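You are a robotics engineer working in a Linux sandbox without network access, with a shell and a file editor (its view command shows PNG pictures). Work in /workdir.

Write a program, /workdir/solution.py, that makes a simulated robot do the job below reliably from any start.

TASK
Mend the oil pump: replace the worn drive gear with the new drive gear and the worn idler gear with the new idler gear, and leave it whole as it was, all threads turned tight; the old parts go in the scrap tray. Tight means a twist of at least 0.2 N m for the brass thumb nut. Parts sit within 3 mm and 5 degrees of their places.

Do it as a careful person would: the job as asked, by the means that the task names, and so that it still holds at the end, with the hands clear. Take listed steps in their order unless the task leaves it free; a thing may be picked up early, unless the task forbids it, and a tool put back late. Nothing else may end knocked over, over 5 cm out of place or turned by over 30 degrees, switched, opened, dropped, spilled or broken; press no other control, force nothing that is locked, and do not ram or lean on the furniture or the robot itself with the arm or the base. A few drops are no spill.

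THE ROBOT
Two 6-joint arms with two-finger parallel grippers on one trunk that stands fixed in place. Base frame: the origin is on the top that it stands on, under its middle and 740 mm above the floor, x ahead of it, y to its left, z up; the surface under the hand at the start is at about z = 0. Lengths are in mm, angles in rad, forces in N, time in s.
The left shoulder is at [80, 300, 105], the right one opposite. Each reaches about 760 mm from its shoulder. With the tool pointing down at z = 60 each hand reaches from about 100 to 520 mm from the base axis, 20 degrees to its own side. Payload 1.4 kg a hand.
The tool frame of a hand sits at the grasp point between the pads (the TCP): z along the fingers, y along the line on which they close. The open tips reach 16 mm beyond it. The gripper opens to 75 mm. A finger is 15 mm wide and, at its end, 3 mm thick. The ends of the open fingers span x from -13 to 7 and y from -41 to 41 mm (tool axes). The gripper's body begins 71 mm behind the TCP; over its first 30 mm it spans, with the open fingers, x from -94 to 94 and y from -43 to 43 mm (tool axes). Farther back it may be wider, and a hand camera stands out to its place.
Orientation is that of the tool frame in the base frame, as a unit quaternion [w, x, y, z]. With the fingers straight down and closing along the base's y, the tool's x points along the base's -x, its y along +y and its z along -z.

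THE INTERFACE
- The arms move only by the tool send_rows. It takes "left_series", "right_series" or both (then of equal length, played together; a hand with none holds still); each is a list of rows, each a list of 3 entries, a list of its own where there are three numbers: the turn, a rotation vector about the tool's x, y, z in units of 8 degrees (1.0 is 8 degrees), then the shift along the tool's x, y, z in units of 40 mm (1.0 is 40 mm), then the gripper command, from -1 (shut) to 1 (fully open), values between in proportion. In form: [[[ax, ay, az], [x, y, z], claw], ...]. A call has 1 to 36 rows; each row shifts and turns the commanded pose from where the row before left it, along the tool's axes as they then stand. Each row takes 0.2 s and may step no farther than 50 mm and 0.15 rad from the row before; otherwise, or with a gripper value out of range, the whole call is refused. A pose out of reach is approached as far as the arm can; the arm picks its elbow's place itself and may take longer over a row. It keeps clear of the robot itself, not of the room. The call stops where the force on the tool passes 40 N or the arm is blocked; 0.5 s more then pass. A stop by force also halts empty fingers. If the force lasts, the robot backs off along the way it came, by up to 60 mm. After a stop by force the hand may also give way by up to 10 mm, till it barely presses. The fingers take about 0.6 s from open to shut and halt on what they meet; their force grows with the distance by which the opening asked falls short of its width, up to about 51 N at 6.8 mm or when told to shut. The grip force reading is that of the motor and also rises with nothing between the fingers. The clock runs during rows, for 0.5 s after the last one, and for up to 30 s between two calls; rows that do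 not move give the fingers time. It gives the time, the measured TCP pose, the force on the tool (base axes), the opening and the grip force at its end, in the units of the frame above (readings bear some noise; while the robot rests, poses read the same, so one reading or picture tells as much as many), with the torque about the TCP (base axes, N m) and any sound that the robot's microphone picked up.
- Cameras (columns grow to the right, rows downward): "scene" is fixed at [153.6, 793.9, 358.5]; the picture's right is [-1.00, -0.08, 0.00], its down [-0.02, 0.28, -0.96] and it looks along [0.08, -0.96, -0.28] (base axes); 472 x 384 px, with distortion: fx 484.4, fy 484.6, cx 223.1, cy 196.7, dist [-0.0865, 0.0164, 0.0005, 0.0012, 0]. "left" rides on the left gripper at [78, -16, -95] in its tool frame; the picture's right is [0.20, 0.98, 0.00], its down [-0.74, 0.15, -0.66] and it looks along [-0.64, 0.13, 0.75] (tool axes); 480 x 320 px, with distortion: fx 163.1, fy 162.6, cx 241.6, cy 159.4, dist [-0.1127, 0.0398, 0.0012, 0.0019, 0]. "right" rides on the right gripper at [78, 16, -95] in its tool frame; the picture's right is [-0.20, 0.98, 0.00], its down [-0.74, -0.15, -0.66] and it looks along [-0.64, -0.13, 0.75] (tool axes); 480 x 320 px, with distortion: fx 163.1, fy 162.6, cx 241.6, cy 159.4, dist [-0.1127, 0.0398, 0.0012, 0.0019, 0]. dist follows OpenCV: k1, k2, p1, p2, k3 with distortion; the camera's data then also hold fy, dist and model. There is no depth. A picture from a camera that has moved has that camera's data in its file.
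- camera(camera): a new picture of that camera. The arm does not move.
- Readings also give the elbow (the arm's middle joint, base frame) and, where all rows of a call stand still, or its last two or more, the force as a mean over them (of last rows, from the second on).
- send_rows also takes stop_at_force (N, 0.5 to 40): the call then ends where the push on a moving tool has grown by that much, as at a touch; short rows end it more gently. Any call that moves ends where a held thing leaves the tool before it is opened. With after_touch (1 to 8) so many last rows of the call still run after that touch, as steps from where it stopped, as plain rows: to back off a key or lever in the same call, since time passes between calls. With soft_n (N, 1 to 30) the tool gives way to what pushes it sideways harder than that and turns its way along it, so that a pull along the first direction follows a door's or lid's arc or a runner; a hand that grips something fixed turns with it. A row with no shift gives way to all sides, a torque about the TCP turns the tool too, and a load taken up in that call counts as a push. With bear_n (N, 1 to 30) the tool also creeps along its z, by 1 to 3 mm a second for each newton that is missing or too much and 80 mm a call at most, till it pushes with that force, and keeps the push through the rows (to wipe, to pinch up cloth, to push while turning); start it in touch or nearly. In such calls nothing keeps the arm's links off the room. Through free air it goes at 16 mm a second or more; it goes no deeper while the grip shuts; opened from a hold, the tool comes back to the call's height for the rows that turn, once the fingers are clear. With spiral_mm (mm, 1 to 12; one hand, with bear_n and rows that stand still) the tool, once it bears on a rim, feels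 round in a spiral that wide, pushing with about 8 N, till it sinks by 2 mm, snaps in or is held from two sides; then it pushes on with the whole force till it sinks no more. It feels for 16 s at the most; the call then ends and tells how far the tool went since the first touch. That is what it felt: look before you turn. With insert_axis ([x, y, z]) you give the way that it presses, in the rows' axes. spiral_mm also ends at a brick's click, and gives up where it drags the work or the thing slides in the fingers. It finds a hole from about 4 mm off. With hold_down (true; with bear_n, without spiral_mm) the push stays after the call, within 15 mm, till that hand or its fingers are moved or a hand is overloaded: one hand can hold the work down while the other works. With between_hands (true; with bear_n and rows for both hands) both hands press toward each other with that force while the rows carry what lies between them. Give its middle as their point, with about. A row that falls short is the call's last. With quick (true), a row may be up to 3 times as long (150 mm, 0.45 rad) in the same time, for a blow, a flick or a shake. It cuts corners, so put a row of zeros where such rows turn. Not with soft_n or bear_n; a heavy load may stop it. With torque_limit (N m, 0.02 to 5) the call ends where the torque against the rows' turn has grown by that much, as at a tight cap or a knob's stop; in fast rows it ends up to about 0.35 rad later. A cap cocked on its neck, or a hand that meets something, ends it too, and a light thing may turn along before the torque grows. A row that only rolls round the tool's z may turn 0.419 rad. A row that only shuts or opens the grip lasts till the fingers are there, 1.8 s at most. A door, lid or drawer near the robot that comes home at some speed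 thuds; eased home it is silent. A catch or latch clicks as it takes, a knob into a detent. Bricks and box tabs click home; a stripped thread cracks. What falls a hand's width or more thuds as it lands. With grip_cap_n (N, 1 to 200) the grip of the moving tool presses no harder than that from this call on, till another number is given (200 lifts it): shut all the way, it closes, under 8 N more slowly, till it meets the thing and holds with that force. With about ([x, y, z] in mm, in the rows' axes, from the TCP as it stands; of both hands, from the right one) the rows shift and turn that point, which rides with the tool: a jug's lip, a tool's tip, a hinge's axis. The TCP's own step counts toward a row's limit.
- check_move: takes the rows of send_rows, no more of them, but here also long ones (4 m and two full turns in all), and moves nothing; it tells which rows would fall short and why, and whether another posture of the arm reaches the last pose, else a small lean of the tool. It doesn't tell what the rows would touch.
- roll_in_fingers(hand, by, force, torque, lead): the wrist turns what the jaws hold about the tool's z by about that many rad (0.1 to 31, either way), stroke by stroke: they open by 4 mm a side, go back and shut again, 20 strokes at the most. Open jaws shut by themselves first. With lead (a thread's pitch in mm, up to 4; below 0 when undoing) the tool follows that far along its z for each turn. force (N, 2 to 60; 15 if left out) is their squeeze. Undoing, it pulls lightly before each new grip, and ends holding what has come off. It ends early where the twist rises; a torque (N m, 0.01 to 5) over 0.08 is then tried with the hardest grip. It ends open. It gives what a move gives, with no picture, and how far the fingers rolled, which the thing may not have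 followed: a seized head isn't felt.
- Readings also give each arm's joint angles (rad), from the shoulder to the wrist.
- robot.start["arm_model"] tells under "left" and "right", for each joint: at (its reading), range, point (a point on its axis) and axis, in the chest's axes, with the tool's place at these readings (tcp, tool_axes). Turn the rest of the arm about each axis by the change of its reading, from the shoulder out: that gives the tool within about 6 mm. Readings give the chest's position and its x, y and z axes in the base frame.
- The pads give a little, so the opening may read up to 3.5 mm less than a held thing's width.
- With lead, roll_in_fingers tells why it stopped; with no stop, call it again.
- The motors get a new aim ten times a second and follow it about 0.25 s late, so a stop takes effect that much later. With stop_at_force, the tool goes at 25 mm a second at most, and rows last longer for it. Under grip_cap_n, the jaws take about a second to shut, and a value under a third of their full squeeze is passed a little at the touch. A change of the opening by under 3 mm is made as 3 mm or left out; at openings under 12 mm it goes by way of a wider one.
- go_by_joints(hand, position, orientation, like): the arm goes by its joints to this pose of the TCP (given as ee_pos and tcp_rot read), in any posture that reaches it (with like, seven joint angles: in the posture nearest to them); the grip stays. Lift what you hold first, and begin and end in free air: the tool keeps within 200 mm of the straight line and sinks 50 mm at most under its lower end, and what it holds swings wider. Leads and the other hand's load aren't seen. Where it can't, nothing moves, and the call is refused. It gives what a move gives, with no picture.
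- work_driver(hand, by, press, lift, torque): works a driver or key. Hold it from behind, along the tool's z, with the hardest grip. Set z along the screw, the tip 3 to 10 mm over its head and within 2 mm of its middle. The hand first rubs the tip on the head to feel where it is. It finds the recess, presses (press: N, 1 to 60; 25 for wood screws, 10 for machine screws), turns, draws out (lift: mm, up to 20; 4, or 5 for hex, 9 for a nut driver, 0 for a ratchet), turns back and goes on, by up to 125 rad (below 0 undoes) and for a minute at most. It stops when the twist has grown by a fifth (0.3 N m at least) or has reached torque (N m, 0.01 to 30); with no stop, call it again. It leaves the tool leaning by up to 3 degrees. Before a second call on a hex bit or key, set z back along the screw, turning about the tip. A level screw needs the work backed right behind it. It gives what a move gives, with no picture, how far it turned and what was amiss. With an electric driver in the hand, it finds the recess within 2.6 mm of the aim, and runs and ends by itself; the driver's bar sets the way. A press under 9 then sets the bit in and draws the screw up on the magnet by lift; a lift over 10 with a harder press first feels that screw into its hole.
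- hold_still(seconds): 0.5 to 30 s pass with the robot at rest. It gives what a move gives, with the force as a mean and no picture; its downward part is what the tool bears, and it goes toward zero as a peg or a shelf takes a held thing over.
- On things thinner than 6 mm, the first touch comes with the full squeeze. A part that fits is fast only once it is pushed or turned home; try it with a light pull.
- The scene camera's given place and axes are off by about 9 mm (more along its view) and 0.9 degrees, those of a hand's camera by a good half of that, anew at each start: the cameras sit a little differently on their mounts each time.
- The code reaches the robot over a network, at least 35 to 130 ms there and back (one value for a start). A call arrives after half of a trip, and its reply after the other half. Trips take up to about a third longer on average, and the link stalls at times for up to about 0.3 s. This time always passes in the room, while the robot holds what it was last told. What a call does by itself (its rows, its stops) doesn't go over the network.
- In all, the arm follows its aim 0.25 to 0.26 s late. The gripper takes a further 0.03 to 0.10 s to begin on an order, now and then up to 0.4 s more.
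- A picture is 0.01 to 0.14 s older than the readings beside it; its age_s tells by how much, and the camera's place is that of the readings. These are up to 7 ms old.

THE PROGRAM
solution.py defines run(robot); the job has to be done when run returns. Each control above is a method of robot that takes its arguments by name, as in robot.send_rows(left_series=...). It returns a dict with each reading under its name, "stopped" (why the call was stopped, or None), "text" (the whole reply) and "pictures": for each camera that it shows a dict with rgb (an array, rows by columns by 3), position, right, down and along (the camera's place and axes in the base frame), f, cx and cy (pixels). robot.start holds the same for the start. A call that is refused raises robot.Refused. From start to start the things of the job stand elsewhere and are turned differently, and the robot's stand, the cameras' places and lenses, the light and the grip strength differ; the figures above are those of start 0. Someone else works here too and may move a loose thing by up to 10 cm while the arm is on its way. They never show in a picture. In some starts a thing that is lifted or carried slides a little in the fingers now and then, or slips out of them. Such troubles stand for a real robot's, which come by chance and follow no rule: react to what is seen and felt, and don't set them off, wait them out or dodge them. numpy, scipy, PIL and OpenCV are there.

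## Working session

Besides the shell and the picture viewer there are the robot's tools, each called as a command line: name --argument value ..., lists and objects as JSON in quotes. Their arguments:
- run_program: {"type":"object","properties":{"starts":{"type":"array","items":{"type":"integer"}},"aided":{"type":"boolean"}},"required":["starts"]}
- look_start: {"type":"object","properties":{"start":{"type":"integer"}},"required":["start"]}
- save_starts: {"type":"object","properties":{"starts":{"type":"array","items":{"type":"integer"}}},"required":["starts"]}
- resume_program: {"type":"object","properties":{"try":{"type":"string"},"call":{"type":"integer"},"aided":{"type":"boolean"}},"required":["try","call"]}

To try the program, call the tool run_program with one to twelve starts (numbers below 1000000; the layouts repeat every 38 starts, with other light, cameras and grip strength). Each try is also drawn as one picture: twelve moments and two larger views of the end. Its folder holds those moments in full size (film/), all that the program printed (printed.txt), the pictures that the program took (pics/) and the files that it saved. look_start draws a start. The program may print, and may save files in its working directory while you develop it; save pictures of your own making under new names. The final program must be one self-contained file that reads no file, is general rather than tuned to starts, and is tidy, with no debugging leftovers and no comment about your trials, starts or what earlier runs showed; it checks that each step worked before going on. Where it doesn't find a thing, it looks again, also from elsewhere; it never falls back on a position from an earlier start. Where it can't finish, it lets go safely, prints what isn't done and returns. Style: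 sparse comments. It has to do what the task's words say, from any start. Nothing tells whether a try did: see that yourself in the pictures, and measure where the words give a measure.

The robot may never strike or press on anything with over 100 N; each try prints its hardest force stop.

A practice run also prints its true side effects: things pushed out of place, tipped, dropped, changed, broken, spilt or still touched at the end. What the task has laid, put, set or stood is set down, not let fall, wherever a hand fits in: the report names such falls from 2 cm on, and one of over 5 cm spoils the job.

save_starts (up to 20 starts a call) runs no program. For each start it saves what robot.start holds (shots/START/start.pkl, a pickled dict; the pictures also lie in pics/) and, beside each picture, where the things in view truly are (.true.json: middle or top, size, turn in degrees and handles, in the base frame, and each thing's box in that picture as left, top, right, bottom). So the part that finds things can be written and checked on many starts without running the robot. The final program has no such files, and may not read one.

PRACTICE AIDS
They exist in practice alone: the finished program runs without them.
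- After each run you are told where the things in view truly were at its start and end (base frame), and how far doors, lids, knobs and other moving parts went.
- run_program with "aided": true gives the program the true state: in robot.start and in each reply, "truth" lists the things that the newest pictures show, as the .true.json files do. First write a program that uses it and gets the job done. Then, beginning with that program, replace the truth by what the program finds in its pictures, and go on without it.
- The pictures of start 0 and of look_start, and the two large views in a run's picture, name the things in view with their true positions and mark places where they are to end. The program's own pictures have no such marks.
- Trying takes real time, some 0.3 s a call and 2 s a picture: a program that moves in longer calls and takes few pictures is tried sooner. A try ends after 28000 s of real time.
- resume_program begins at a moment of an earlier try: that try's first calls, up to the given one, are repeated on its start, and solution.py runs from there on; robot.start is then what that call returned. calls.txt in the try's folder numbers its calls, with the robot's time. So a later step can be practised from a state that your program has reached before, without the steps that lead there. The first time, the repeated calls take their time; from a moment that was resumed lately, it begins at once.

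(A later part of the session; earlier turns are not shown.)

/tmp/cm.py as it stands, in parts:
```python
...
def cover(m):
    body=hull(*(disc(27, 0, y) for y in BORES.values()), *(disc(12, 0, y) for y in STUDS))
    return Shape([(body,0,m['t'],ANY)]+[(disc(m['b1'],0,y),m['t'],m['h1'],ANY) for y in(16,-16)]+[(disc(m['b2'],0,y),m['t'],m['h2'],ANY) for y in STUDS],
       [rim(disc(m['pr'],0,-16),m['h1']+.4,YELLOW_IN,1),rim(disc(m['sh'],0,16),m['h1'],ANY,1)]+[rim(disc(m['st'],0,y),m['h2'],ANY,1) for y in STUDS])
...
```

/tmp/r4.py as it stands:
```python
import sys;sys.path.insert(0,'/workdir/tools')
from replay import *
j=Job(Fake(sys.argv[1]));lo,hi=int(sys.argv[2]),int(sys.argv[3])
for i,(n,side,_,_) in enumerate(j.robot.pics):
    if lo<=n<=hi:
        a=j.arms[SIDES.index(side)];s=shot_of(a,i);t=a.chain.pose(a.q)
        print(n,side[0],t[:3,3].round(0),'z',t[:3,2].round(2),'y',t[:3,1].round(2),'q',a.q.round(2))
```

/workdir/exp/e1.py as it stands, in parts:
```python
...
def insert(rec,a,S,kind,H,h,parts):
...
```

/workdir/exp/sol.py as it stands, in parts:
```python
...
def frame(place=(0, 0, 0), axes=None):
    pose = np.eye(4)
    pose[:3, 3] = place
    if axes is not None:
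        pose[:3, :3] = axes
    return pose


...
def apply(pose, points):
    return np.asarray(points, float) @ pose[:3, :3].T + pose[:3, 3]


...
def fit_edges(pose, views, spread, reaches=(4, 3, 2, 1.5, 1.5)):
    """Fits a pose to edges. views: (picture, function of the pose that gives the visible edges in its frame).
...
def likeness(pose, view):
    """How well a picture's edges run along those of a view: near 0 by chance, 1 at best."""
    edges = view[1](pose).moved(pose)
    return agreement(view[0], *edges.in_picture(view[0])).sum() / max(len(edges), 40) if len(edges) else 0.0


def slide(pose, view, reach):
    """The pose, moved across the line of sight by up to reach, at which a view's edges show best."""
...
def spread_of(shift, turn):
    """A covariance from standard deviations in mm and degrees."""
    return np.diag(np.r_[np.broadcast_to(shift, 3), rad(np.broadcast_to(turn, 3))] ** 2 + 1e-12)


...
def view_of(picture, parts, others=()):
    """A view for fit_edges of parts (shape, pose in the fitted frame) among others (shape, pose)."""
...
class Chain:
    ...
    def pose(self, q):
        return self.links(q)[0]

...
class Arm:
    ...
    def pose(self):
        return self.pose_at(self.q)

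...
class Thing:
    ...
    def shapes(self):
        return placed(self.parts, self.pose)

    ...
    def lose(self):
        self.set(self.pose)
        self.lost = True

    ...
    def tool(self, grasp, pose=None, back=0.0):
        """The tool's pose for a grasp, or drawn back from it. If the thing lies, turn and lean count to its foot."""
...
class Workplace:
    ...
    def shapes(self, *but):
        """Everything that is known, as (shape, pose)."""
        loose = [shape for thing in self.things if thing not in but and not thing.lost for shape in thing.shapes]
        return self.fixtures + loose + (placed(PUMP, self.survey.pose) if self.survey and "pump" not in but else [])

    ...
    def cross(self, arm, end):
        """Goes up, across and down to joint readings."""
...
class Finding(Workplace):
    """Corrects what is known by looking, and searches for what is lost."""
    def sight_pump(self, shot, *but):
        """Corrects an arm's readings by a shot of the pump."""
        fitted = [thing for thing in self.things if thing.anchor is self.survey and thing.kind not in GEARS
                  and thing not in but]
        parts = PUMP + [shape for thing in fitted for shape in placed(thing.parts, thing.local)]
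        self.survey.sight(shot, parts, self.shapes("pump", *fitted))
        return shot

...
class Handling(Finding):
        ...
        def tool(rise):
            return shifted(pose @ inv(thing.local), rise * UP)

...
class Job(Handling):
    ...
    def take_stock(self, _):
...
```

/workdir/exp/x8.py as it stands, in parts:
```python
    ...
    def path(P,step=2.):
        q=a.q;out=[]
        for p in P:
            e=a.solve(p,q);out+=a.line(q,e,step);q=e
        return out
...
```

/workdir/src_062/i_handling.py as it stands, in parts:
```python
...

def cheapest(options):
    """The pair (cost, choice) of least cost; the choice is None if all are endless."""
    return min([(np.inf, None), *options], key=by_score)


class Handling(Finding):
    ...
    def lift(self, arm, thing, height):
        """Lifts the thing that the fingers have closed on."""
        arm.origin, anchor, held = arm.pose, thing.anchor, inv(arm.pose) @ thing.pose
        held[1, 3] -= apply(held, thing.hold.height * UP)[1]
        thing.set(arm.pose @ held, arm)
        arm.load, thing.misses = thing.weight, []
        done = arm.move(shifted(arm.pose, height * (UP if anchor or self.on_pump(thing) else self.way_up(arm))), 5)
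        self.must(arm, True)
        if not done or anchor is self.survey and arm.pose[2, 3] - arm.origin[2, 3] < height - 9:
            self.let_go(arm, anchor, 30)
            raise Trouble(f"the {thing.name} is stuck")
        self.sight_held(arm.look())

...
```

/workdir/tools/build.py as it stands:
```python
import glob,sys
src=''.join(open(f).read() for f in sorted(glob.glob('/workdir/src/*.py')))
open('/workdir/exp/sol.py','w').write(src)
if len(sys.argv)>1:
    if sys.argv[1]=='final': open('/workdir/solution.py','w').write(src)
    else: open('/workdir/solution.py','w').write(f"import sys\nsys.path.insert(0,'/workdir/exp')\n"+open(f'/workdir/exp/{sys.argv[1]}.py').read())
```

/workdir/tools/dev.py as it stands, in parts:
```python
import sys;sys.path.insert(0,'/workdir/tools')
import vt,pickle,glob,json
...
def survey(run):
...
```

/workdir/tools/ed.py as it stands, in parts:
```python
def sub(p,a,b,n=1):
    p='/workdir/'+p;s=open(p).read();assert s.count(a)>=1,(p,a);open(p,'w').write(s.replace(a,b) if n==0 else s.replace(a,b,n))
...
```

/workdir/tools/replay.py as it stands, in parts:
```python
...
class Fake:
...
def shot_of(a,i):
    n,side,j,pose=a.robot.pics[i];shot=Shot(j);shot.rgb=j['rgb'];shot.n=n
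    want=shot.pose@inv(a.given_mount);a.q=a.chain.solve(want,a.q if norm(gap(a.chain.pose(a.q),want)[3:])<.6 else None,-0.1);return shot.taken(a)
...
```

```bash
cd /workdir && python3 - <<'E'
import sys;sys.path.insert(0,'/workdir/tools')
from ed import *
sub('src/i_handling.py','''def cheapest(options):''','''def pinched(held, hold):
    """A thing's pose in the tool once the pads have centred it and, if it was only a little off, set it straight."""
    point, axis = apply(held, hold.height * UP), held[:3, 2]
    off = (axis[1] - np.clip(axis[1], -0.02, 0.02)) * (abs(axis[1]) < 0.2)
    return frame(point * [1, 0, 1], rot(np.cross(axis, [0, -off, 0]))) @ frame(-point) @ held


def cheapest(options):''')
sub('src/i_handling.py','''        arm.origin, anchor, held = arm.pose, thing.anchor, inv(arm.pose) @ thing.pose
        held[1, 3] -= apply(held, thing.hold.height * UP)[1]
        thing.set(arm.pose @ held, arm)
''','''        arm.origin, anchor = arm.pose, thing.anchor
        thing.set(arm.pose @ pinched(inv(arm.pose) @ thing.pose, thing.hold), arm)
''')
E
python3 - <<'E'
import sys;sys.path.insert(0,'/workdir/tools')
from dev import *
for t in (0.01,0.07,-0.07,0.4):
    h=frame([1,1.3,54],rot([np.pi+t,0,0])@rot([0,.2,0]));p=pinched(h,BY_SHAFT);print(h[:3,2],p[:3,2],apply(h,45.7*UP),apply(p,45.7*UP))
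E
cat /tmp/w2.txt | cut -c1-200; grep -n "def recognise" -A48 src/f_search.py; grep -n "^def judge" -A25 src/f_search.py
```

```text
[ 0.2   0.01 -0.98] [ 0.2   0.01 -0.98] [10.08  1.75  9.21] [10.08  0.    9.21]
[ 0.2   0.07 -0.98] [ 0.2   0.02 -0.98] [10.08  4.43  9.32] [10.08  0.    9.32]
[ 0.2  -0.07 -0.98] [ 0.2  -0.02 -0.98] [10.08 -1.83  9.32] [10.08 -0.    9.32]
[ 0.2   0.38 -0.9 ] [ 0.2   0.38 -0.9 ] [10.08 18.74 12.75] [10.08  0.   12.75]
205:def recognise(thing, place, shots, others, tilts, rivals):
206-    """The poses, one for each shot, at which a thing resting near a place, clear of rivals, explains the shots best."""
207-    parts, depth = placed(thing.parts, frame(-thing.middle)), 28 if place[2] > 20 else 4
208-    offsets = grid(np.arange(-26, 27, 2), np.arange(-26, 27, 2), np.arange(-depth, depth + 1, 4)).reshape(-1, 3)
209-    shifts = [shot.project(place + 15 * UP + offsets) - shot.project(place + 15 * UP) for shot in shots]
210-    odds = -0.004 * norm(offsets[:, :2], axis=1)
211-    odds -= sum(norm((place + offsets - at)[:, :2], axis=1) < thing.spacing for at in rivals)
212-    tries = []
213-    for axes in attitudes(thing, tilts):
214-        pose = thing.resting(place, axes) @ frame(thing.middle)
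215-        score = odds + sum(shot.read(shift + 45, heat(shot, view_of(shot, parts)[1](pose).moved(pose), 45))
216-                           for shot, shift in zip(shots, shifts))
217-        tries.append((score.max(), shifted(pose, offsets[score.argmax()])))
218-    views = [view_of(shot, parts, others) for shot in shots]
219-    fits = [fit_in_all(guess, views) for _, guess in sorted(tries, key=lambda pair: -pair[0])[:8]]
220-    return [pose @ frame(-thing.middle) for pose in max(fits, key=lambda poses: joint_likeness(poses, views))]
221-
222-
223-SHAFT_SIGN = {"drive": 0.5, "idler": 0.2}  # as much as the shaft of a lying gear shows in three shots
224-
225-
226-def end_signs(thing, pose, shot, others):
227-    """How much a shot speaks for each kind alike (rows), as it is or overturned (columns)."""
228-    signs = np.zeros((2, 2))
229-    for j, at in enumerate((pose, thing.overturned(pose))):
230-        if thing.kind == "cover":
231-            pixels = shot.project(apply(at, PLUG))
232-            signs[:, j] = (shot.read(pixels, yellow(shot)) * shot.shows(pixels)).mean()
233-        if thing.kind == "nut":
234-            view = view_of(shot, NUT, others)
235-            at = fit_edges(at, [view], spread_of(2.5, 2), (3, 2, 1.5, 1.5)).pose
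236-            signs[:, j] = likeness(at, view) * (1 - 0.1 * at[2, 2])  # brass on brass shows poorly
237-        for i, parts in enumerate(GEARS.values() if thing.kind in GEARS else ()):
238-            edges = view_of(shot, parts[1:], others + placed(parts[:1], pose))[1](at).moved(at)
239-            if len(edges):
240-                signs[i, j] = (agreement(shot, *edges.in_picture(shot)) - 0.25).sum() / 100
241-    return signs
242-
243-
244-def speak_against(signs, margin):
245-    return signs[:, 1].max() > signs[:, 0].max() + margin
246-
247-
248-def stands_out(thing, pose, shot, others):
249-    """How much more detail a shot shows on a thing than round it."""
250-    own, known = (silhouette(shapes, shot.size[::-1], shot.project) for shapes in (placed(thing.parts, pose), others))
251-    away = (room_round(own) / CELL - 2) * norm(shot.eye - pose[:3, 3]) / shot.focal[0]
252-    ring, detail = (away > 1.5) & (away < 10) & ~known, texture(shot)
253-    return detail[own].mean() - detail[ring].mean() if own.any() and ring.any() else 0.0
256:def judge(thing, poses, shots, others):
257-    """How sure it is that the shots show a thing at these poses: (likeness to spare, thing, pose, end signs)."""
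258-    signs = sum(end_signs(thing, pose, shot, others) for pose, shot in zip(poses, shots))
259-    if speak_against(signs, 0.1):
260-        poses, signs = list(map(thing.overturned, poses)), signs[:, ::-1]
261-    own = signs[int(thing.kind == "idler"), 0]
262-    doubt = min(signs.max() - own, 0.1)
263-    if abs(poses[0][2, 2]) < 0.99 and thing.kind in GEARS:
264-        relief = np.mean([stands_out(thing, pose, shot, others) for pose, shot in zip(poses, shots)])
265-        doubt += 0.1 + 0.12 * np.clip(1 - own / SHAFT_SIGN[thing.kind], 0, 1) - np.clip(relief - 0.48, -0.03, 0.12)
266-    elif abs(poses[0][2, 2]) < 0.99:
267-        doubt += 0.05 if thing.kind == "nut" else 0.1
268-    core = np.c_[disc(9)[::4], np.full(12, thing.middle[2])]
269-    hue = np.mean([shot.read(shot.project(apply(pose, core)), thing.hue(shot)) for pose, shot in zip(poses, shots)])
270-    doubt += 0.5 * max(0.7 - hue, 0)
271-    like = joint_likeness(poses, [view_of(shot, thing.parts, others) for shot in shots])
272-    return like - thing.like - 0.02 - doubt, thing, poses[-1], signs
```

```bash
cd /workdir && python3 /tmp/r4.py 064_start1062 480 620 | cut -c1-62 | awk '{printf "%s | ", $0} NR%2==0{print ""}' | head -32
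```

```text
488 r [ 283. -216.   16.] z [-0.01 -0.02 -1.  ] y [-0.92  0.4  | 491 r [ 283. -216.   55.] z [-0.01 -0.02 -1.  ] y [-0.92  0.4  | 
493 r [ 228. -117.  142.] z [-0. -0. -1.] y [-0.4  -0.92  0.   | 496 r [ 229. -120.  127.] z [-0.02 -0.01 -1.  ] y [-0.4  -0.92 | 
512 r [ 229. -119.  129.] z [-0.02 -0.01 -1.  ] y [-0.41 -0.91 | 528 r [ 230. -120.  128.] z [-0.03 -0.01 -1.  ] y [-0.41 -0.91 | 
543 r [ 229. -120.  128.] z [-0.03 -0.01 -1.  ] y [-0.41 -0.91 | 559 r [112. -17.  57.] z [ 0.01 -0.   -1.  ] y [-0.98  0.19 -0 | 
565 r [114. -19.  62.] z [ 0.03 -0.01 -1.  ] y [-0.98  0.19 -0 | 568 r [105. -64. 151.] z [ 0.05  0.23 -0.97] y [-0.98  0.19 -0 | 
571 r [156. -43. 149.] z [-0.2   0.09 -0.97] y [-0.53 -0.85  0 | 574 r [137. -19. 151.] z [-0.02 -0.03 -1.  ] y [ 0.22  0.97 -0 | 
577 r [ 70. -41. 146.] z [ 0.2   0.11 -0.97] y [-0.55  0.83 -0 | 580 r [104. -67. 109.] z [ 0.05  0.21 -0.98] y [-0.98  0.2  -0 | 
584 r [157. -47. 111.] z [-0.2   0.1  -0.97] y [-0.54 -0.84  0 | 587 r [139. -10. 111.] z [-0.01 -0.02 -1.  ] y [-0.17  0.99 -0 | 
599 r [111. -22.  64.] z [-0.01 -0.04 -1.  ] y [-1.    0.01  0 | 602 r [112. -17.  45.] z [ 0.   -0.04 -1.  ] y [-1.    0.02 -0 | 
604 r [111. -17.  23.] z [ 0.01 -0.04 -1.  ] y [-1.    0.02 -0 | 607 r [112. -17.  57.] z [ 0.   -0.04 -1.  ] y [-1.    0.02 -0 | 
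609 r [ 228. -120.  139.] z [-0.07 -0.02 -1.  ] y [-0.4  -0.92 | 612 r [ 230. -121.  126.] z [-0.07 -0.03 -1.  ] y [-0.39 -0.92 | 
```

```bash
cd /workdir && python3 - <<'E'
import cv2,numpy as np
ims=[]
for n in (488,491,493,496,512,543,559,565,604,607,609,612):
    im=cv2.imread(f'runs/064_start1062/pics/{n}_right.png');c=im[140:240,175:275]
    c=cv2.resize((255*(c/255.)**.7).astype(np.uint8),None,fx=3,fy=3,interpolation=cv2.INTER_CUBIC);cv2.putText(c,str(n),(3,14),0,.5,(0,0,255),1);ims.append(c)
cv2.imwrite('view/a.png',np.vstack([np.hstack(ims[i:i+4]) for i in range(0,12,4)]))
E
```

```text
(no output)
```

View /workdir/view/a.png

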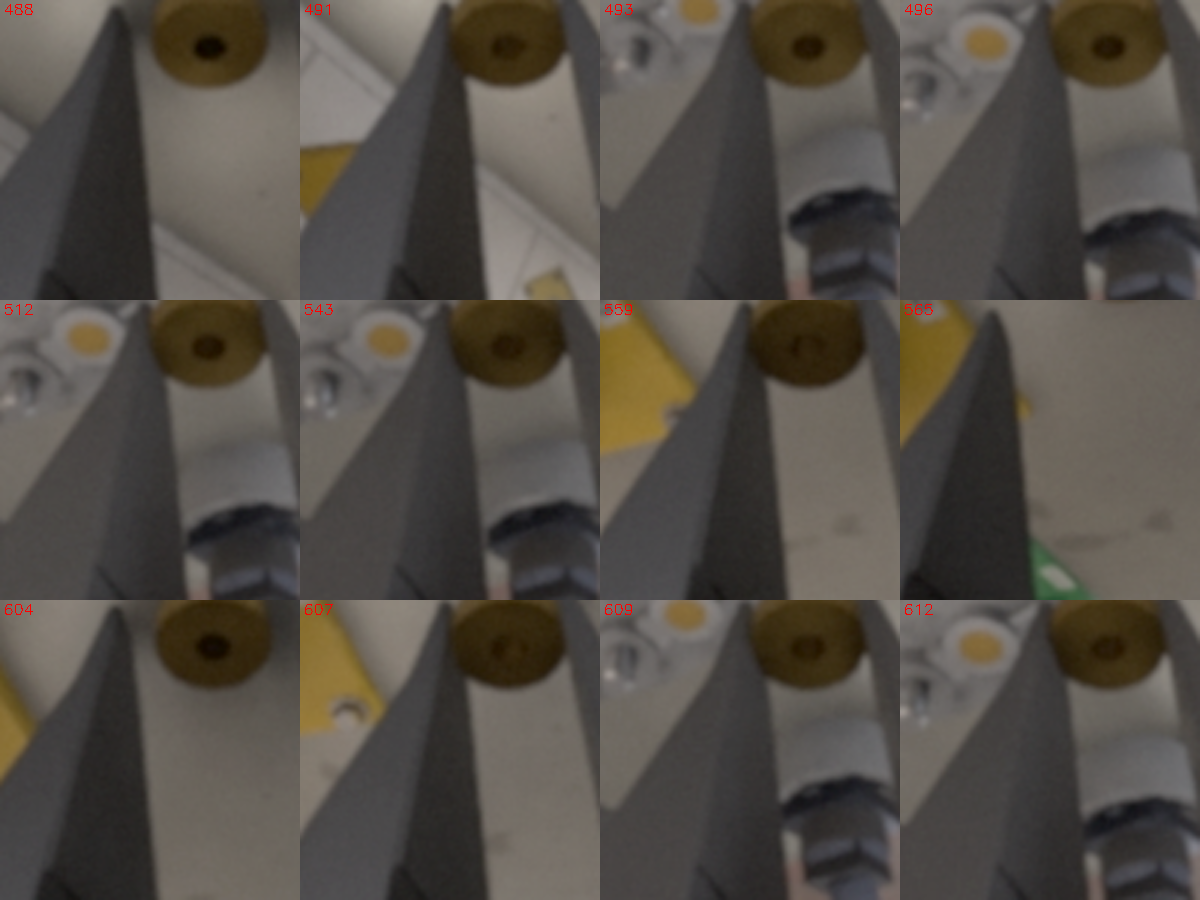

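```bash
cd /workdir && diff <(cat src_053/*.py) <(cat src_062/*.py) | grep -v "^[0-9-]" | cut -c1-150 | grep -v '"""' | head -120; cat /tmp/w2.txt | cut -c1-200
```

```text
>     def row(self, aim, step):
>         shift, turn = step.reshape(2, 3) @ aim[:3, :3]
>         return [(turn / rad(8)).round(6).tolist(), (shift / 40).round(6).tolist(), 2 * self.opening / OPEN - 1]
> 
>     def allows(self, poses):
>         path = [*np.linspace(self.q, self.solve(poses[0]), 12)[1:], *map(self.solve, poses[1:])]
>         aims = [self.aim, *map(self.chain.pose, path[:-1]), self.aim_for(path[-1], np.sign(path[-1] - path[-2]))]
>         rows = [self.row(a, gap(a, b)) for a, b in zip(aims, aims[1:])]
>         return f" {len(rows)} (" not in self.robot.check_move(**{self.side + "_series": rows})["text"]
> 
<                 shift, turn = step.reshape(2, 3) @ self.aim[:3, :3] / count
<                 rows.append([(turn / rad(8)).round(6).tolist(), (shift / 40).round(6).tolist(),
<                              2 * self.opening / OPEN - 1])
>                 rows.append(self.row(self.aim, step / count))
< # roll: about the axis of a thing that lies on its side; rise: by so much the grip is shallower
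< Grasp = namedtuple("Grasp", "arm turn lean hold roll rise", defaults=(0.0, 0.0))
> # rise: by so much the grip is shallower; roll, skew: about the axis of a thing that lies on its side, and across it
> Grasp = namedtuple("Grasp", "arm turn lean hold rise roll skew", defaults=(0.0, 0.0, 0.0))
>     def manners(self, hold, leeway):
>         body, slants = self.parts[0][0], [(0, 0)]
>         if self.lies(self.pose):
>             slants += [(roll, 0) for roll in (0.35, -0.35, 0.7, -0.7)]
>             slants += [(0, skew) for skew in (0.4, -0.4, 0.8, -0.8) if leeway and hold is self.holds[-1]]
>         play = (hold.opening - hold.width) * max(1 - leeway / 26, 0.45)
>         for (roll, skew), rise in itertools.product(slants, (0, 4, 7) if self.tilted else [0]):
>             width = hold.width * np.cos(skew) + (body.high - body.low)[2] * abs(np.sin(skew))
>             yield Hold(hold.height, width, width + play), rise, roll, skew
> 
<         pose, (_, turn, lean, hold, roll, rise) = self.pose if pose is None else pose, grasp
>         pose, (_, turn, lean, hold, rise, roll, skew) = self.pose if pose is None else pose, grasp
<             tool = pointing(apply(pose, hold.height * UP), turn + np.arctan2(*-pose[1::-1, 2]), lean * np.cos(turn))
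>             heading = turn + skew + np.arctan2(*-pose[1::-1, 2])
>             tool = pointing(apply(pose, hold.height * UP), heading, lean * np.cos(turn))
>     def own_room(self, arm, q, balls):
>         read, other = carried(arm.chain.pose(q), balls), self.other(arm)
>         pairs = ((arm.links(q - arm.errors, 3) + [0, 0, 0, 14], read[balls[:, 3] < 40]),
>                  (np.vstack([other.links(self.home(other)) + [0, 0, 0, 25], STAND]), read[balls[:, 3] > 4]))
>         return min((cdist(near[:, :3], body[:, :3]) - near[:, 3:] - body[:, 3]).min() for body, near in pairs)
> 
>     def cramped(self, arm, q):
>         return self.own_room(arm, q, hand_balls(OPEN)) < 40
> 
>     def way_up(self, arm):
>         way = UP - self.cramped(arm, arm.q) * arm.pose[:3, 2]
>         return way / way[2]
> 
<         true, read = carried(arm.pose_at(q), balls), carried(arm.chain.pose(q), balls)
<         least = min((true[:, 2] - true[:, 3]).min(), clearance(true, shapes))
<         other = self.other(arm)
<         for body, near in ((arm.links(q - arm.errors, 3) + [0, 0, 0, 14], read[balls[:, 3] < 40]),
<                            (np.vstack([other.links(self.home(other)) + [0, 0, 0, 25], STAND]), read[balls[:, 3] > 4])):
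<             least = min(least, (cdist(near[:, :3], body[:, :3]) - near[:, 3:] - body[:, 3]).min() + self.leeway)
<         return least
>         true = carried(arm.pose_at(q), balls)
>         return min((true[:, 2] - true[:, 3]).min(), clearance(true, shapes), self.own_room(arm, q, balls) + self.leeway)
>         if not self.held_by(arm) and self.route(arm, end, self.home(arm), hand_balls(OPEN), self.shapes())[0] < 2:
>             raise Trouble(f"the {arm.side} hand would have no way back")
<     def cross(self, arm, end):
<         held = self.held_by(arm)
<         balls, shapes = hand_balls(round(arm.width)), self.shapes(held)
<         if held:
<             balls = np.vstack([balls, carried(held.local, held.dots)])
< 
>     def route(self, arm, start, end, balls, shapes):
<         def route(floor, *way):
<             corners = [shunted(arm.q, floor), *(shunted(q, floor, *way) for q in (arm.q, end)), shunted(end, floor)]
<             path = [q for a, b in zip(corners, corners[1:]) for q in arm.sweep(a, b, 15)]
<             return min(self.room(arm, q, balls, shapes) for q in path), corners
< 
<         step = gap(arm.pose, arm.pose_at(end))
>         step = gap(arm.pose_at(start), arm.pose_at(end))
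<             best = max(best, route(floor, *way), key=by_score)
<             if best[0] > 15:
>             corners = [shunted(start, floor), *(shunted(q, floor, *way) for q in (start, end)), shunted(end, floor)]
>             path = [q for a, b in zip(corners, corners[1:]) for q in arm.sweep(a, b, 15)]
>             best = max(best, (min(self.room(arm, q, balls, shapes) for q in path), corners), key=by_score)
>             if best[0] > 15 + self.leeway:
<         room, corners = best
<         if room < np.clip(self.room(arm, arm.q, balls, shapes) - 2, -12, 0):
<             raise Trouble("no free way for the " + arm.side + " hand")
>         return best[0] - np.clip(self.room(arm, start, balls, shapes) - 2, -12, 0), best[1]
> 
>     def cross(self, arm, end):
>         held = self.held_by(arm)
>         balls, shapes = hand_balls(round(arm.width)), self.shapes(held)
>         if held:
>             balls = np.vstack([balls, carried(held.local, held.dots)])
>         spare, corners = self.route(arm, arm.q, end, balls, shapes)
>         if spare < 0:
>             raise Trouble(f"no free way for the {arm.side} hand")
<         bases = (np.abs(BENCH[..., 0] - 60) < 50) & (np.abs(np.abs(BENCH[..., 1]) - 300) < 115)
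>         bases = (np.abs(BENCH[..., 0] - 60) < 42) & (np.abs(np.abs(BENCH[..., 1]) - 300) < 107)
<         return cost + abs(grasp.lean) + 2 * abs(grasp.roll) + 0.4 * grasp.rise
>         return cost + abs(grasp.lean) + 0.4 * grasp.rise + 2 * abs(grasp.roll) + 4 * abs(grasp.skew)
<     def grasps(self, thing, pose, arms, leans, hold, dodges=((0, 0),)):
>     def allowed(self, thing, grasp):
>         arm = grasp.arm
>         if not self.cramped(arm, arm.solve(thing.tool(grasp))):
>             return True
>         self.use(arm)
>         return arm.allows([thing.tool(grasp, back=back) for back in (90, 45, 20, self.leeway / 4 - 2)])
> 
>     def grasps(self, thing, pose, arms, leans, manners, allowed=lambda thing, grasp: True):
<             for grasp in (Grasp(*way, hold, *dodge) for dodge in dodges):
>             for grasp in (Grasp(*way, *manner) for manner in manners):
<                     best = cheapest([best, (self.grasp_cost(thing, pose, grasp) + thing.setback(grasp, pose), grasp)])
>                     cost = self.grasp_cost(thing, pose, grasp) + thing.setback(grasp, pose)
>                     if cost < best[0] and allowed(thing, grasp):
>                         best = cost, grasp
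<     def choose(self, thing, leans, hold, after):
>     def at_hand(self, thing, leans, hold):
>         return self.grasps(thing, thing.pose, self.arms, leans, list(thing.manners(hold, self.leeway)), self.allowed)
> 
>     def choose(self, thing, ways, after):
<         hold = hold._replace(opening=hold.opening - (hold.opening - hold.width) * self.leeway / 26)
<         dodges = list(itertools.product((0, 0.35, -0.35, 0.7, -0.7) if thing.lies(thing.pose) else [0],
<                                         (0, 4, 7) if thing.tilted else [0]))
<         for cost, grasp in self.grasps(thing, thing.pose, self.arms, leans, hold, dodges):
>         for cost, grasp in ways:
<         done = arm.move(shifted(arm.pose, height * UP), 5)
```

save_starts --starts '[1054,1057]'

```text
shots/1054: start.pkl, pics/000_scene.true.json, pics/000_right.true.json, pics/000_left.true.json
shots/1057: start.pkl, pics/000_scene.true.json, pics/000_right.true.json, pics/000_left.true.json
```

```bash
cd /workdir && cat > /tmp/nutcase.py <<'E'
import sys;sys.path.insert(0,'/workdir/tools')
from replay import *
dev.judge=o_judge;Finding.identify=o_id
run,lo,hi=sys.argv[1],int(sys.argv[2]),int(sys.argv[3])
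j=Job(Fake(run));j.robot.hi=75
try: j.take_stock(None)
except Exception as e: print('stock',e)
j.cover.set(j.survey.pose@j.cover.seat,j.survey)
for n in j.nuts: n.lose()
nut=j.nuts[0];nut.hold=BY_RIM
for i,(n,side,_,_) in enumerate(j.robot.pics):
    if not lo<=n<=hi: continue
    a=j.arms[SIDES.index(side)];a.width=26.5;s=shot_of(a,i);p=inv(j.survey.pose)@a.pose
    if not(abs(p[0,3])<20 and abs(abs(p[1,3])-62)<20 and 105<p[2,3]<150): continue
    for _ in range(2): j.sight_pump(s)
    g=a.pose@inv(nut.tool(Grasp(a,0,0,BY_RIM),np.eye(4)));v=view_of(s,NUT,j.shapes())
    f=fit_edges(slide(g,v,8),[v],spread_of(3,2.0));h=inv(a.pose)@f.pose;r=inv(j.survey.pose)@f.pose;t=inv(j.survey.pose)@a.pose
    print(n,side[0],'tool tilt',np.degrees(-t[:2,2]).round(1),'nut in tool',h[:3,3].round(1),np.degrees(h[:2,2]).round(1),'nut at',r[:3,3].round(1),np.degrees(r[:2,2]).round(1),f'like {likeness(f.pose,v):.2f}')
E
python3 /tmp/nutcase.py 064_start1062 380 620; python3 /tmp/nutcase.py 062_start1057 380 700; cat /tmp/w2.txt | cut -c1-200
```

```text
421 l tool tilt [-0.3 -0.1] nut in tool [-2.3  0.8 21.1] [-1.1  0.1] nut at [  0.4  64.7 117.4] [0.4 0.7] like 0.86
425 l tool tilt [-0.6 -0.5] nut in tool [-2.2  0.8 21.1] [-1.  -0.1] nut at [  2.6  63.8 105.6] [0.2 0.1] like 0.87
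493 r tool tilt [ 0.5 -1.1] nut in tool [-2.7 -0.6 20.5] [-1.  -0.1] nut at [ -2.  -60.4 120.4] [-0.4 -0.6] like 0.93
496 r tool tilt [ 1.2 -0.6] nut in tool [-2.5 -0.6 20.5] [-1.2 -0. ] nut at [ -0.4 -63.7 105. ] [ 0.1 -0.1] like 0.89
512 r tool tilt [ 1.5 -0.7] nut in tool [-2.6 -0.6 20.5] [-1. -0.] nut at [ -0.9 -62.7 106.5] [ 0.5 -0.3] like 0.90
528 r tool tilt [ 1.7 -0.5] nut in tool [-2.5 -0.5 20.5] [-0.9 -0.1] nut at [  0.9 -63.1 105.6] [ 0.9 -0.1] like 0.89
543 r tool tilt [ 2.  -0.9] nut in tool [-2.5 -0.4 20.6] [-0.4 -0.1] nut at [ -0.3 -63.6 106.2] [ 1.7 -0.7] like 0.84
609 r tool tilt [ 4.3 -0.1] nut in tool [-3.2 -0.6 20.9] [-0.6 -0.2] nut at [ -3.2 -62.5 117. ] [3.8 0.3] like 0.89
612 r tool tilt [4.3 0.4] nut in tool [-2.7 -0.6 20.3] [-0.6 -0.1] nut at [ -0.3 -64.7 104.4] [3.7 0.8] like 0.85
428 l tool tilt [-0.1  0. ] nut in tool [-2.2  0.4 19.5] [-0.2 -0.1] nut at [ -1.7  64.1 120.5] [0.1 0.1] like 0.71
431 l tool tilt [-0.2 -0.4] nut in tool [-2.   0.3 19.3] [-0.2  0. ] nut at [ -0.2  63.4 106.8] [-0.1 -0.2] like 0.64
489 r tool tilt [0.6 0.4] nut in tool [-0.4 -0.4 20.1] [-0.6 -0.6] nut at [ -3.6 -63.1 115.2] [0.2 1.2] like 0.87
493 r tool tilt [ 0.6 -0.1] nut in tool [-0.6 -0.6 20.5] [-0.8 -0.4] nut at [ -1.9 -60.9 104.6] [-0.2  0.4] like 0.87
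504 r tool tilt [ 0.8 -0.9] nut in tool [-0.6 -0.6 20.6] [-1.  -0.5] nut at [  0.8 -61.7 106.5] [-0.2 -0.3] like 0.89
516 r tool tilt [ 1.2 -0.8] nut in tool [-0.7 -0.6 20.7] [-0.8 -0.3] nut at [ -0.2 -61.9 106.2] [ 0.5 -0.3] like 0.86
531 r tool tilt [ 1.1 -0.9] nut in tool [-0.7 -0.5 20.8] [-0.9 -0.2] nut at [ -0.1 -61.1 106.3] [ 0.3 -0.6] like 0.88
593 r tool tilt [ 4. -1.] nut in tool [-1.1 -0.5 20.5] [-0.7 -0.4] nut at [ -1.7 -61.8 117.3] [ 3.4 -0.5] like 0.91
596 r tool tilt [ 4.  -1.2] nut in tool [-1.2 -0.5 20.7] [-1.  -0.5] nut at [ -1.3 -61.  107.3] [ 3.1 -0.6] like 0.86
88 7 idler pump [105.1 -80.3  18.3] 90 -93 True 0 l24/0.0/0/0 ->88 l11/0.7/0/0 ->0 l11/0.4/0/0
85 6 drive tray [ 239.3 -237.9   18.3] 90 48 True 0 r24/0.0/0/0 ->88 l11/0.6/0/0 ->0 r11/0.0/0/0
89 7 idler tray [ 169.  -285.6   18.3] 90 -164 True 1 r24/-0.6/0/0 ->88 l11/0.7/0/0 ->0 r11/0.0/0/0
92 7 idler tray [ 255.1 -272.3   18.3] 90 14 True 0 r24/0.0/0/0 ->88 r11/0.8/0/0 ->0 r11/0.2/0/0
```

```bash
cd /workdir && sed -n 80,140p exp/dbg.py | cut -c1-260; python3 tools/build.py y
```

```text
def pressed(r,t,arm,poses,*a,**k):
    j=STATE['job'];h=j.held_by(arm)
    if h and h.seat is not None and norm(j.over_seat(h)[:2,3])<20: log('   press',P(j.over_seat(h)),arm.force)
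wrap_m(Arm,'press',pressed)
def sent(r,t,arm,*a,**k):
    if not r: log('   STOP',arm.side,P(arm.pose),arm.force,arm.reply[arm.side+'_torque'],extra(arm.reply)[-230:])
    elif 'heard' in arm.reply['text'] or 'sound' in arm.reply['text']: log('   SOUND',extra(arm.reply)[-200:])
wrap_m(Arm,'send',sent)
wrap_m(Job,'tighten',lambda r,t,j,arm,nut,*a:log('  tighten',r,[e[3][arm.side+'_torque'][2] for e in R().log[-10:] if e[1]=='send_rows']))
wrap_m(Job,'regrip',before=lambda j,arm,nut,*a:log('   stroke end',arm.twist,arm.force,'grip',arm.reply[arm.side+'_grip_force'],arm.width,'z',nut.local[2,3].round(1),truth(nut)))
o_fe=sol.fit_edges
def fe(pose,views,*a,**k):
    r=o_fe(pose,views,*a,**k)
    if sys._getframe(1).f_code.co_name=='check_down': log('  inspect',f'{r.support:.2f}',r.count,(gap(pose,r.pose)*DEG).round(1))
    return r
sol.fit_edges=fe
def begin(j,title,step,thing):
    STATE['job']=j;STATE['step']=title;log('STEP',title)
    k=STATE['k']=STATE.get('k',-1)+1
    pickle.dump((R().n,j),open(f'ck_{k}.pkl','wb'))
wrap_m(Job,'attempt',before=begin)
def pr(*a):
    print(*a);log('PRINT',*a)
    if sys.exc_info()[0] and not issubclass(sys.exc_info()[0],Trouble): print(traceback.format_exc()[-900:])
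sol.print=pr
def go(rec,run=None,first=0,last=99,ck=None):
    j=rec.restore(run,first if ck is None else ck) if run else Job(rec)
    STATE['job']=j;STATE['k']=first-1
    steps=j.steps()[first:last+1];j.steps=lambda:steps
    Job.__getstate__=lambda s:{k:v for k,v in s.__dict__.items() if k!='steps'}
    t=time.process_time();j.work();print('sim',rec.last['time_s'],'calls',rec.n,'pics',len(rec.shots),'cpu',round(time.process_time()-t))
```

run_program --starts '[1062,1057]' --aided true

```text
start 1062: the program ran to its end; ended at 1480 s after 771 calls; force stops 0; side effects: none; picture: runs/068_start1062/film.png
truly, at the start (base frame, mm): new drive gear middle [330.0, 86.0, 34.0], turned -150.0 degrees; new idler gear middle [433.0, 229.0, 25.0], turned -177.0 degrees; pump cover middle [220.0, -50.0, 79.0], turned -90.0 degrees; brass thumb nut middle [220.0, 12.0, 95.0], turned -90.0 degrees; brass thumb nut middle [220.0, -112.0, 95.0], turned -90.0 degrees; worn drive gear middle [220.0, -34.0, 69.0], turned -90.0 degrees; scrap tray top [221.0, -382.0, 4.0], turned -104.0 degrees; scrap tray middle [221.0, -382.0, 15.0], turned -104.0 degrees; leaflet middle [450.0, -173.0, 133.0], turned -91.0 degrees; exhaust valve box middle [-40.0, -450.0, 14.0], turned -96.0 degrees
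truly, at the end (base frame, mm): new drive gear middle [220.0, -34.0, 69.0], turned -17.0 degrees; pump cover middle [221.0, -50.0, 79.0], turned -90.0 degrees; brass thumb nut middle [220.0, 12.0, 95.0], turned -42.0 degrees; brass thumb nut middle [220.0, -112.0, 95.0], turned -105.0 degrees; worn drive gear middle [197.0, -409.0, 38.0], turned 118.0 degrees; worn idler gear middle [244.0, -360.0, 29.0], turned 134.0 degrees; scrap tray top [221.0, -382.0, 4.0], turned -104.0 degrees; scrap tray middle [221.0, -382.0, 15.0], turned -104.0 degrees; exhaust valve box middle [-40.0, -450.0, 14.0], turned -96.0 degrees; leaflet middle [450.0, -173.0, 133.0], turned -91.0 degrees
Trying to fit the new drive gear: the new drive gear slipped out
Trying to fit the new drive gear: the new drive gear is not where it was
A thumb nut is tight: the twist reads 0.47 N m.
Trying to screw a thumb nut tight: the nut does not take the thread
A thumb nut is tight: the twist reads 0.64 N m.
The pump is mended.
sim 1479.9 calls 771 pics 151 cpu 114

start 1057: the program ran to its end; ended at 1194 s after 611 calls; force stops 0; side effects: none; picture: runs/068_start1057/film.png
truly, at the start (base frame, mm): new drive gear middle [397.0, 35.0, 34.0], turned -36.0 degrees; new idler gear middle [333.0, 168.0, 25.0], turned -119.0 degrees; pump cover middle [220.0, 50.0, 79.0], turned -90.0 degrees; brass thumb nut middle [220.0, 112.0, 95.0], turned -90.0 degrees; brass thumb nut middle [220.0, -12.0, 95.0], turned -90.0 degrees; worn drive gear middle [220.0, 66.0, 69.0], turned -90.0 degrees; scrap tray top [356.0, -233.0, 4.0], turned -86.0 degrees; scrap tray middle [356.0, -233.0, 15.0], turned -86.0 degrees; leaflet middle [591.0, 23.0, 133.0], turned -89.0 degrees
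truly, at the end (base frame, mm): new drive gear middle [220.0, 66.0, 69.0], turned -49.0 degrees; pump cover middle [221.0, 50.0, 79.0], turned -90.0 degrees; brass thumb nut middle [220.0, 112.0, 95.0], turned 14.0 degrees; brass thumb nut middle [220.0, -12.0, 95.0], turned -36.0 degrees; worn drive gear middle [340.0, -264.0, 38.0], turned -149.0 degrees; worn idler gear middle [374.0, -202.0, 29.0], turned -99.0 degrees; scrap tray top [356.0, -233.0, 4.0], turned -86.0 degrees; scrap tray middle [356.0, -233.0, 15.0], turned -86.0 degrees
A thumb nut is tight: the twist reads 0.46 N m.
Trying to screw a thumb nut tight: the nut does not take the thread
A thumb nut is tight: the twist reads 0.53 N m.
The pump is mended.
sim 1194.5 calls 611 pics 124 cpu 66
```

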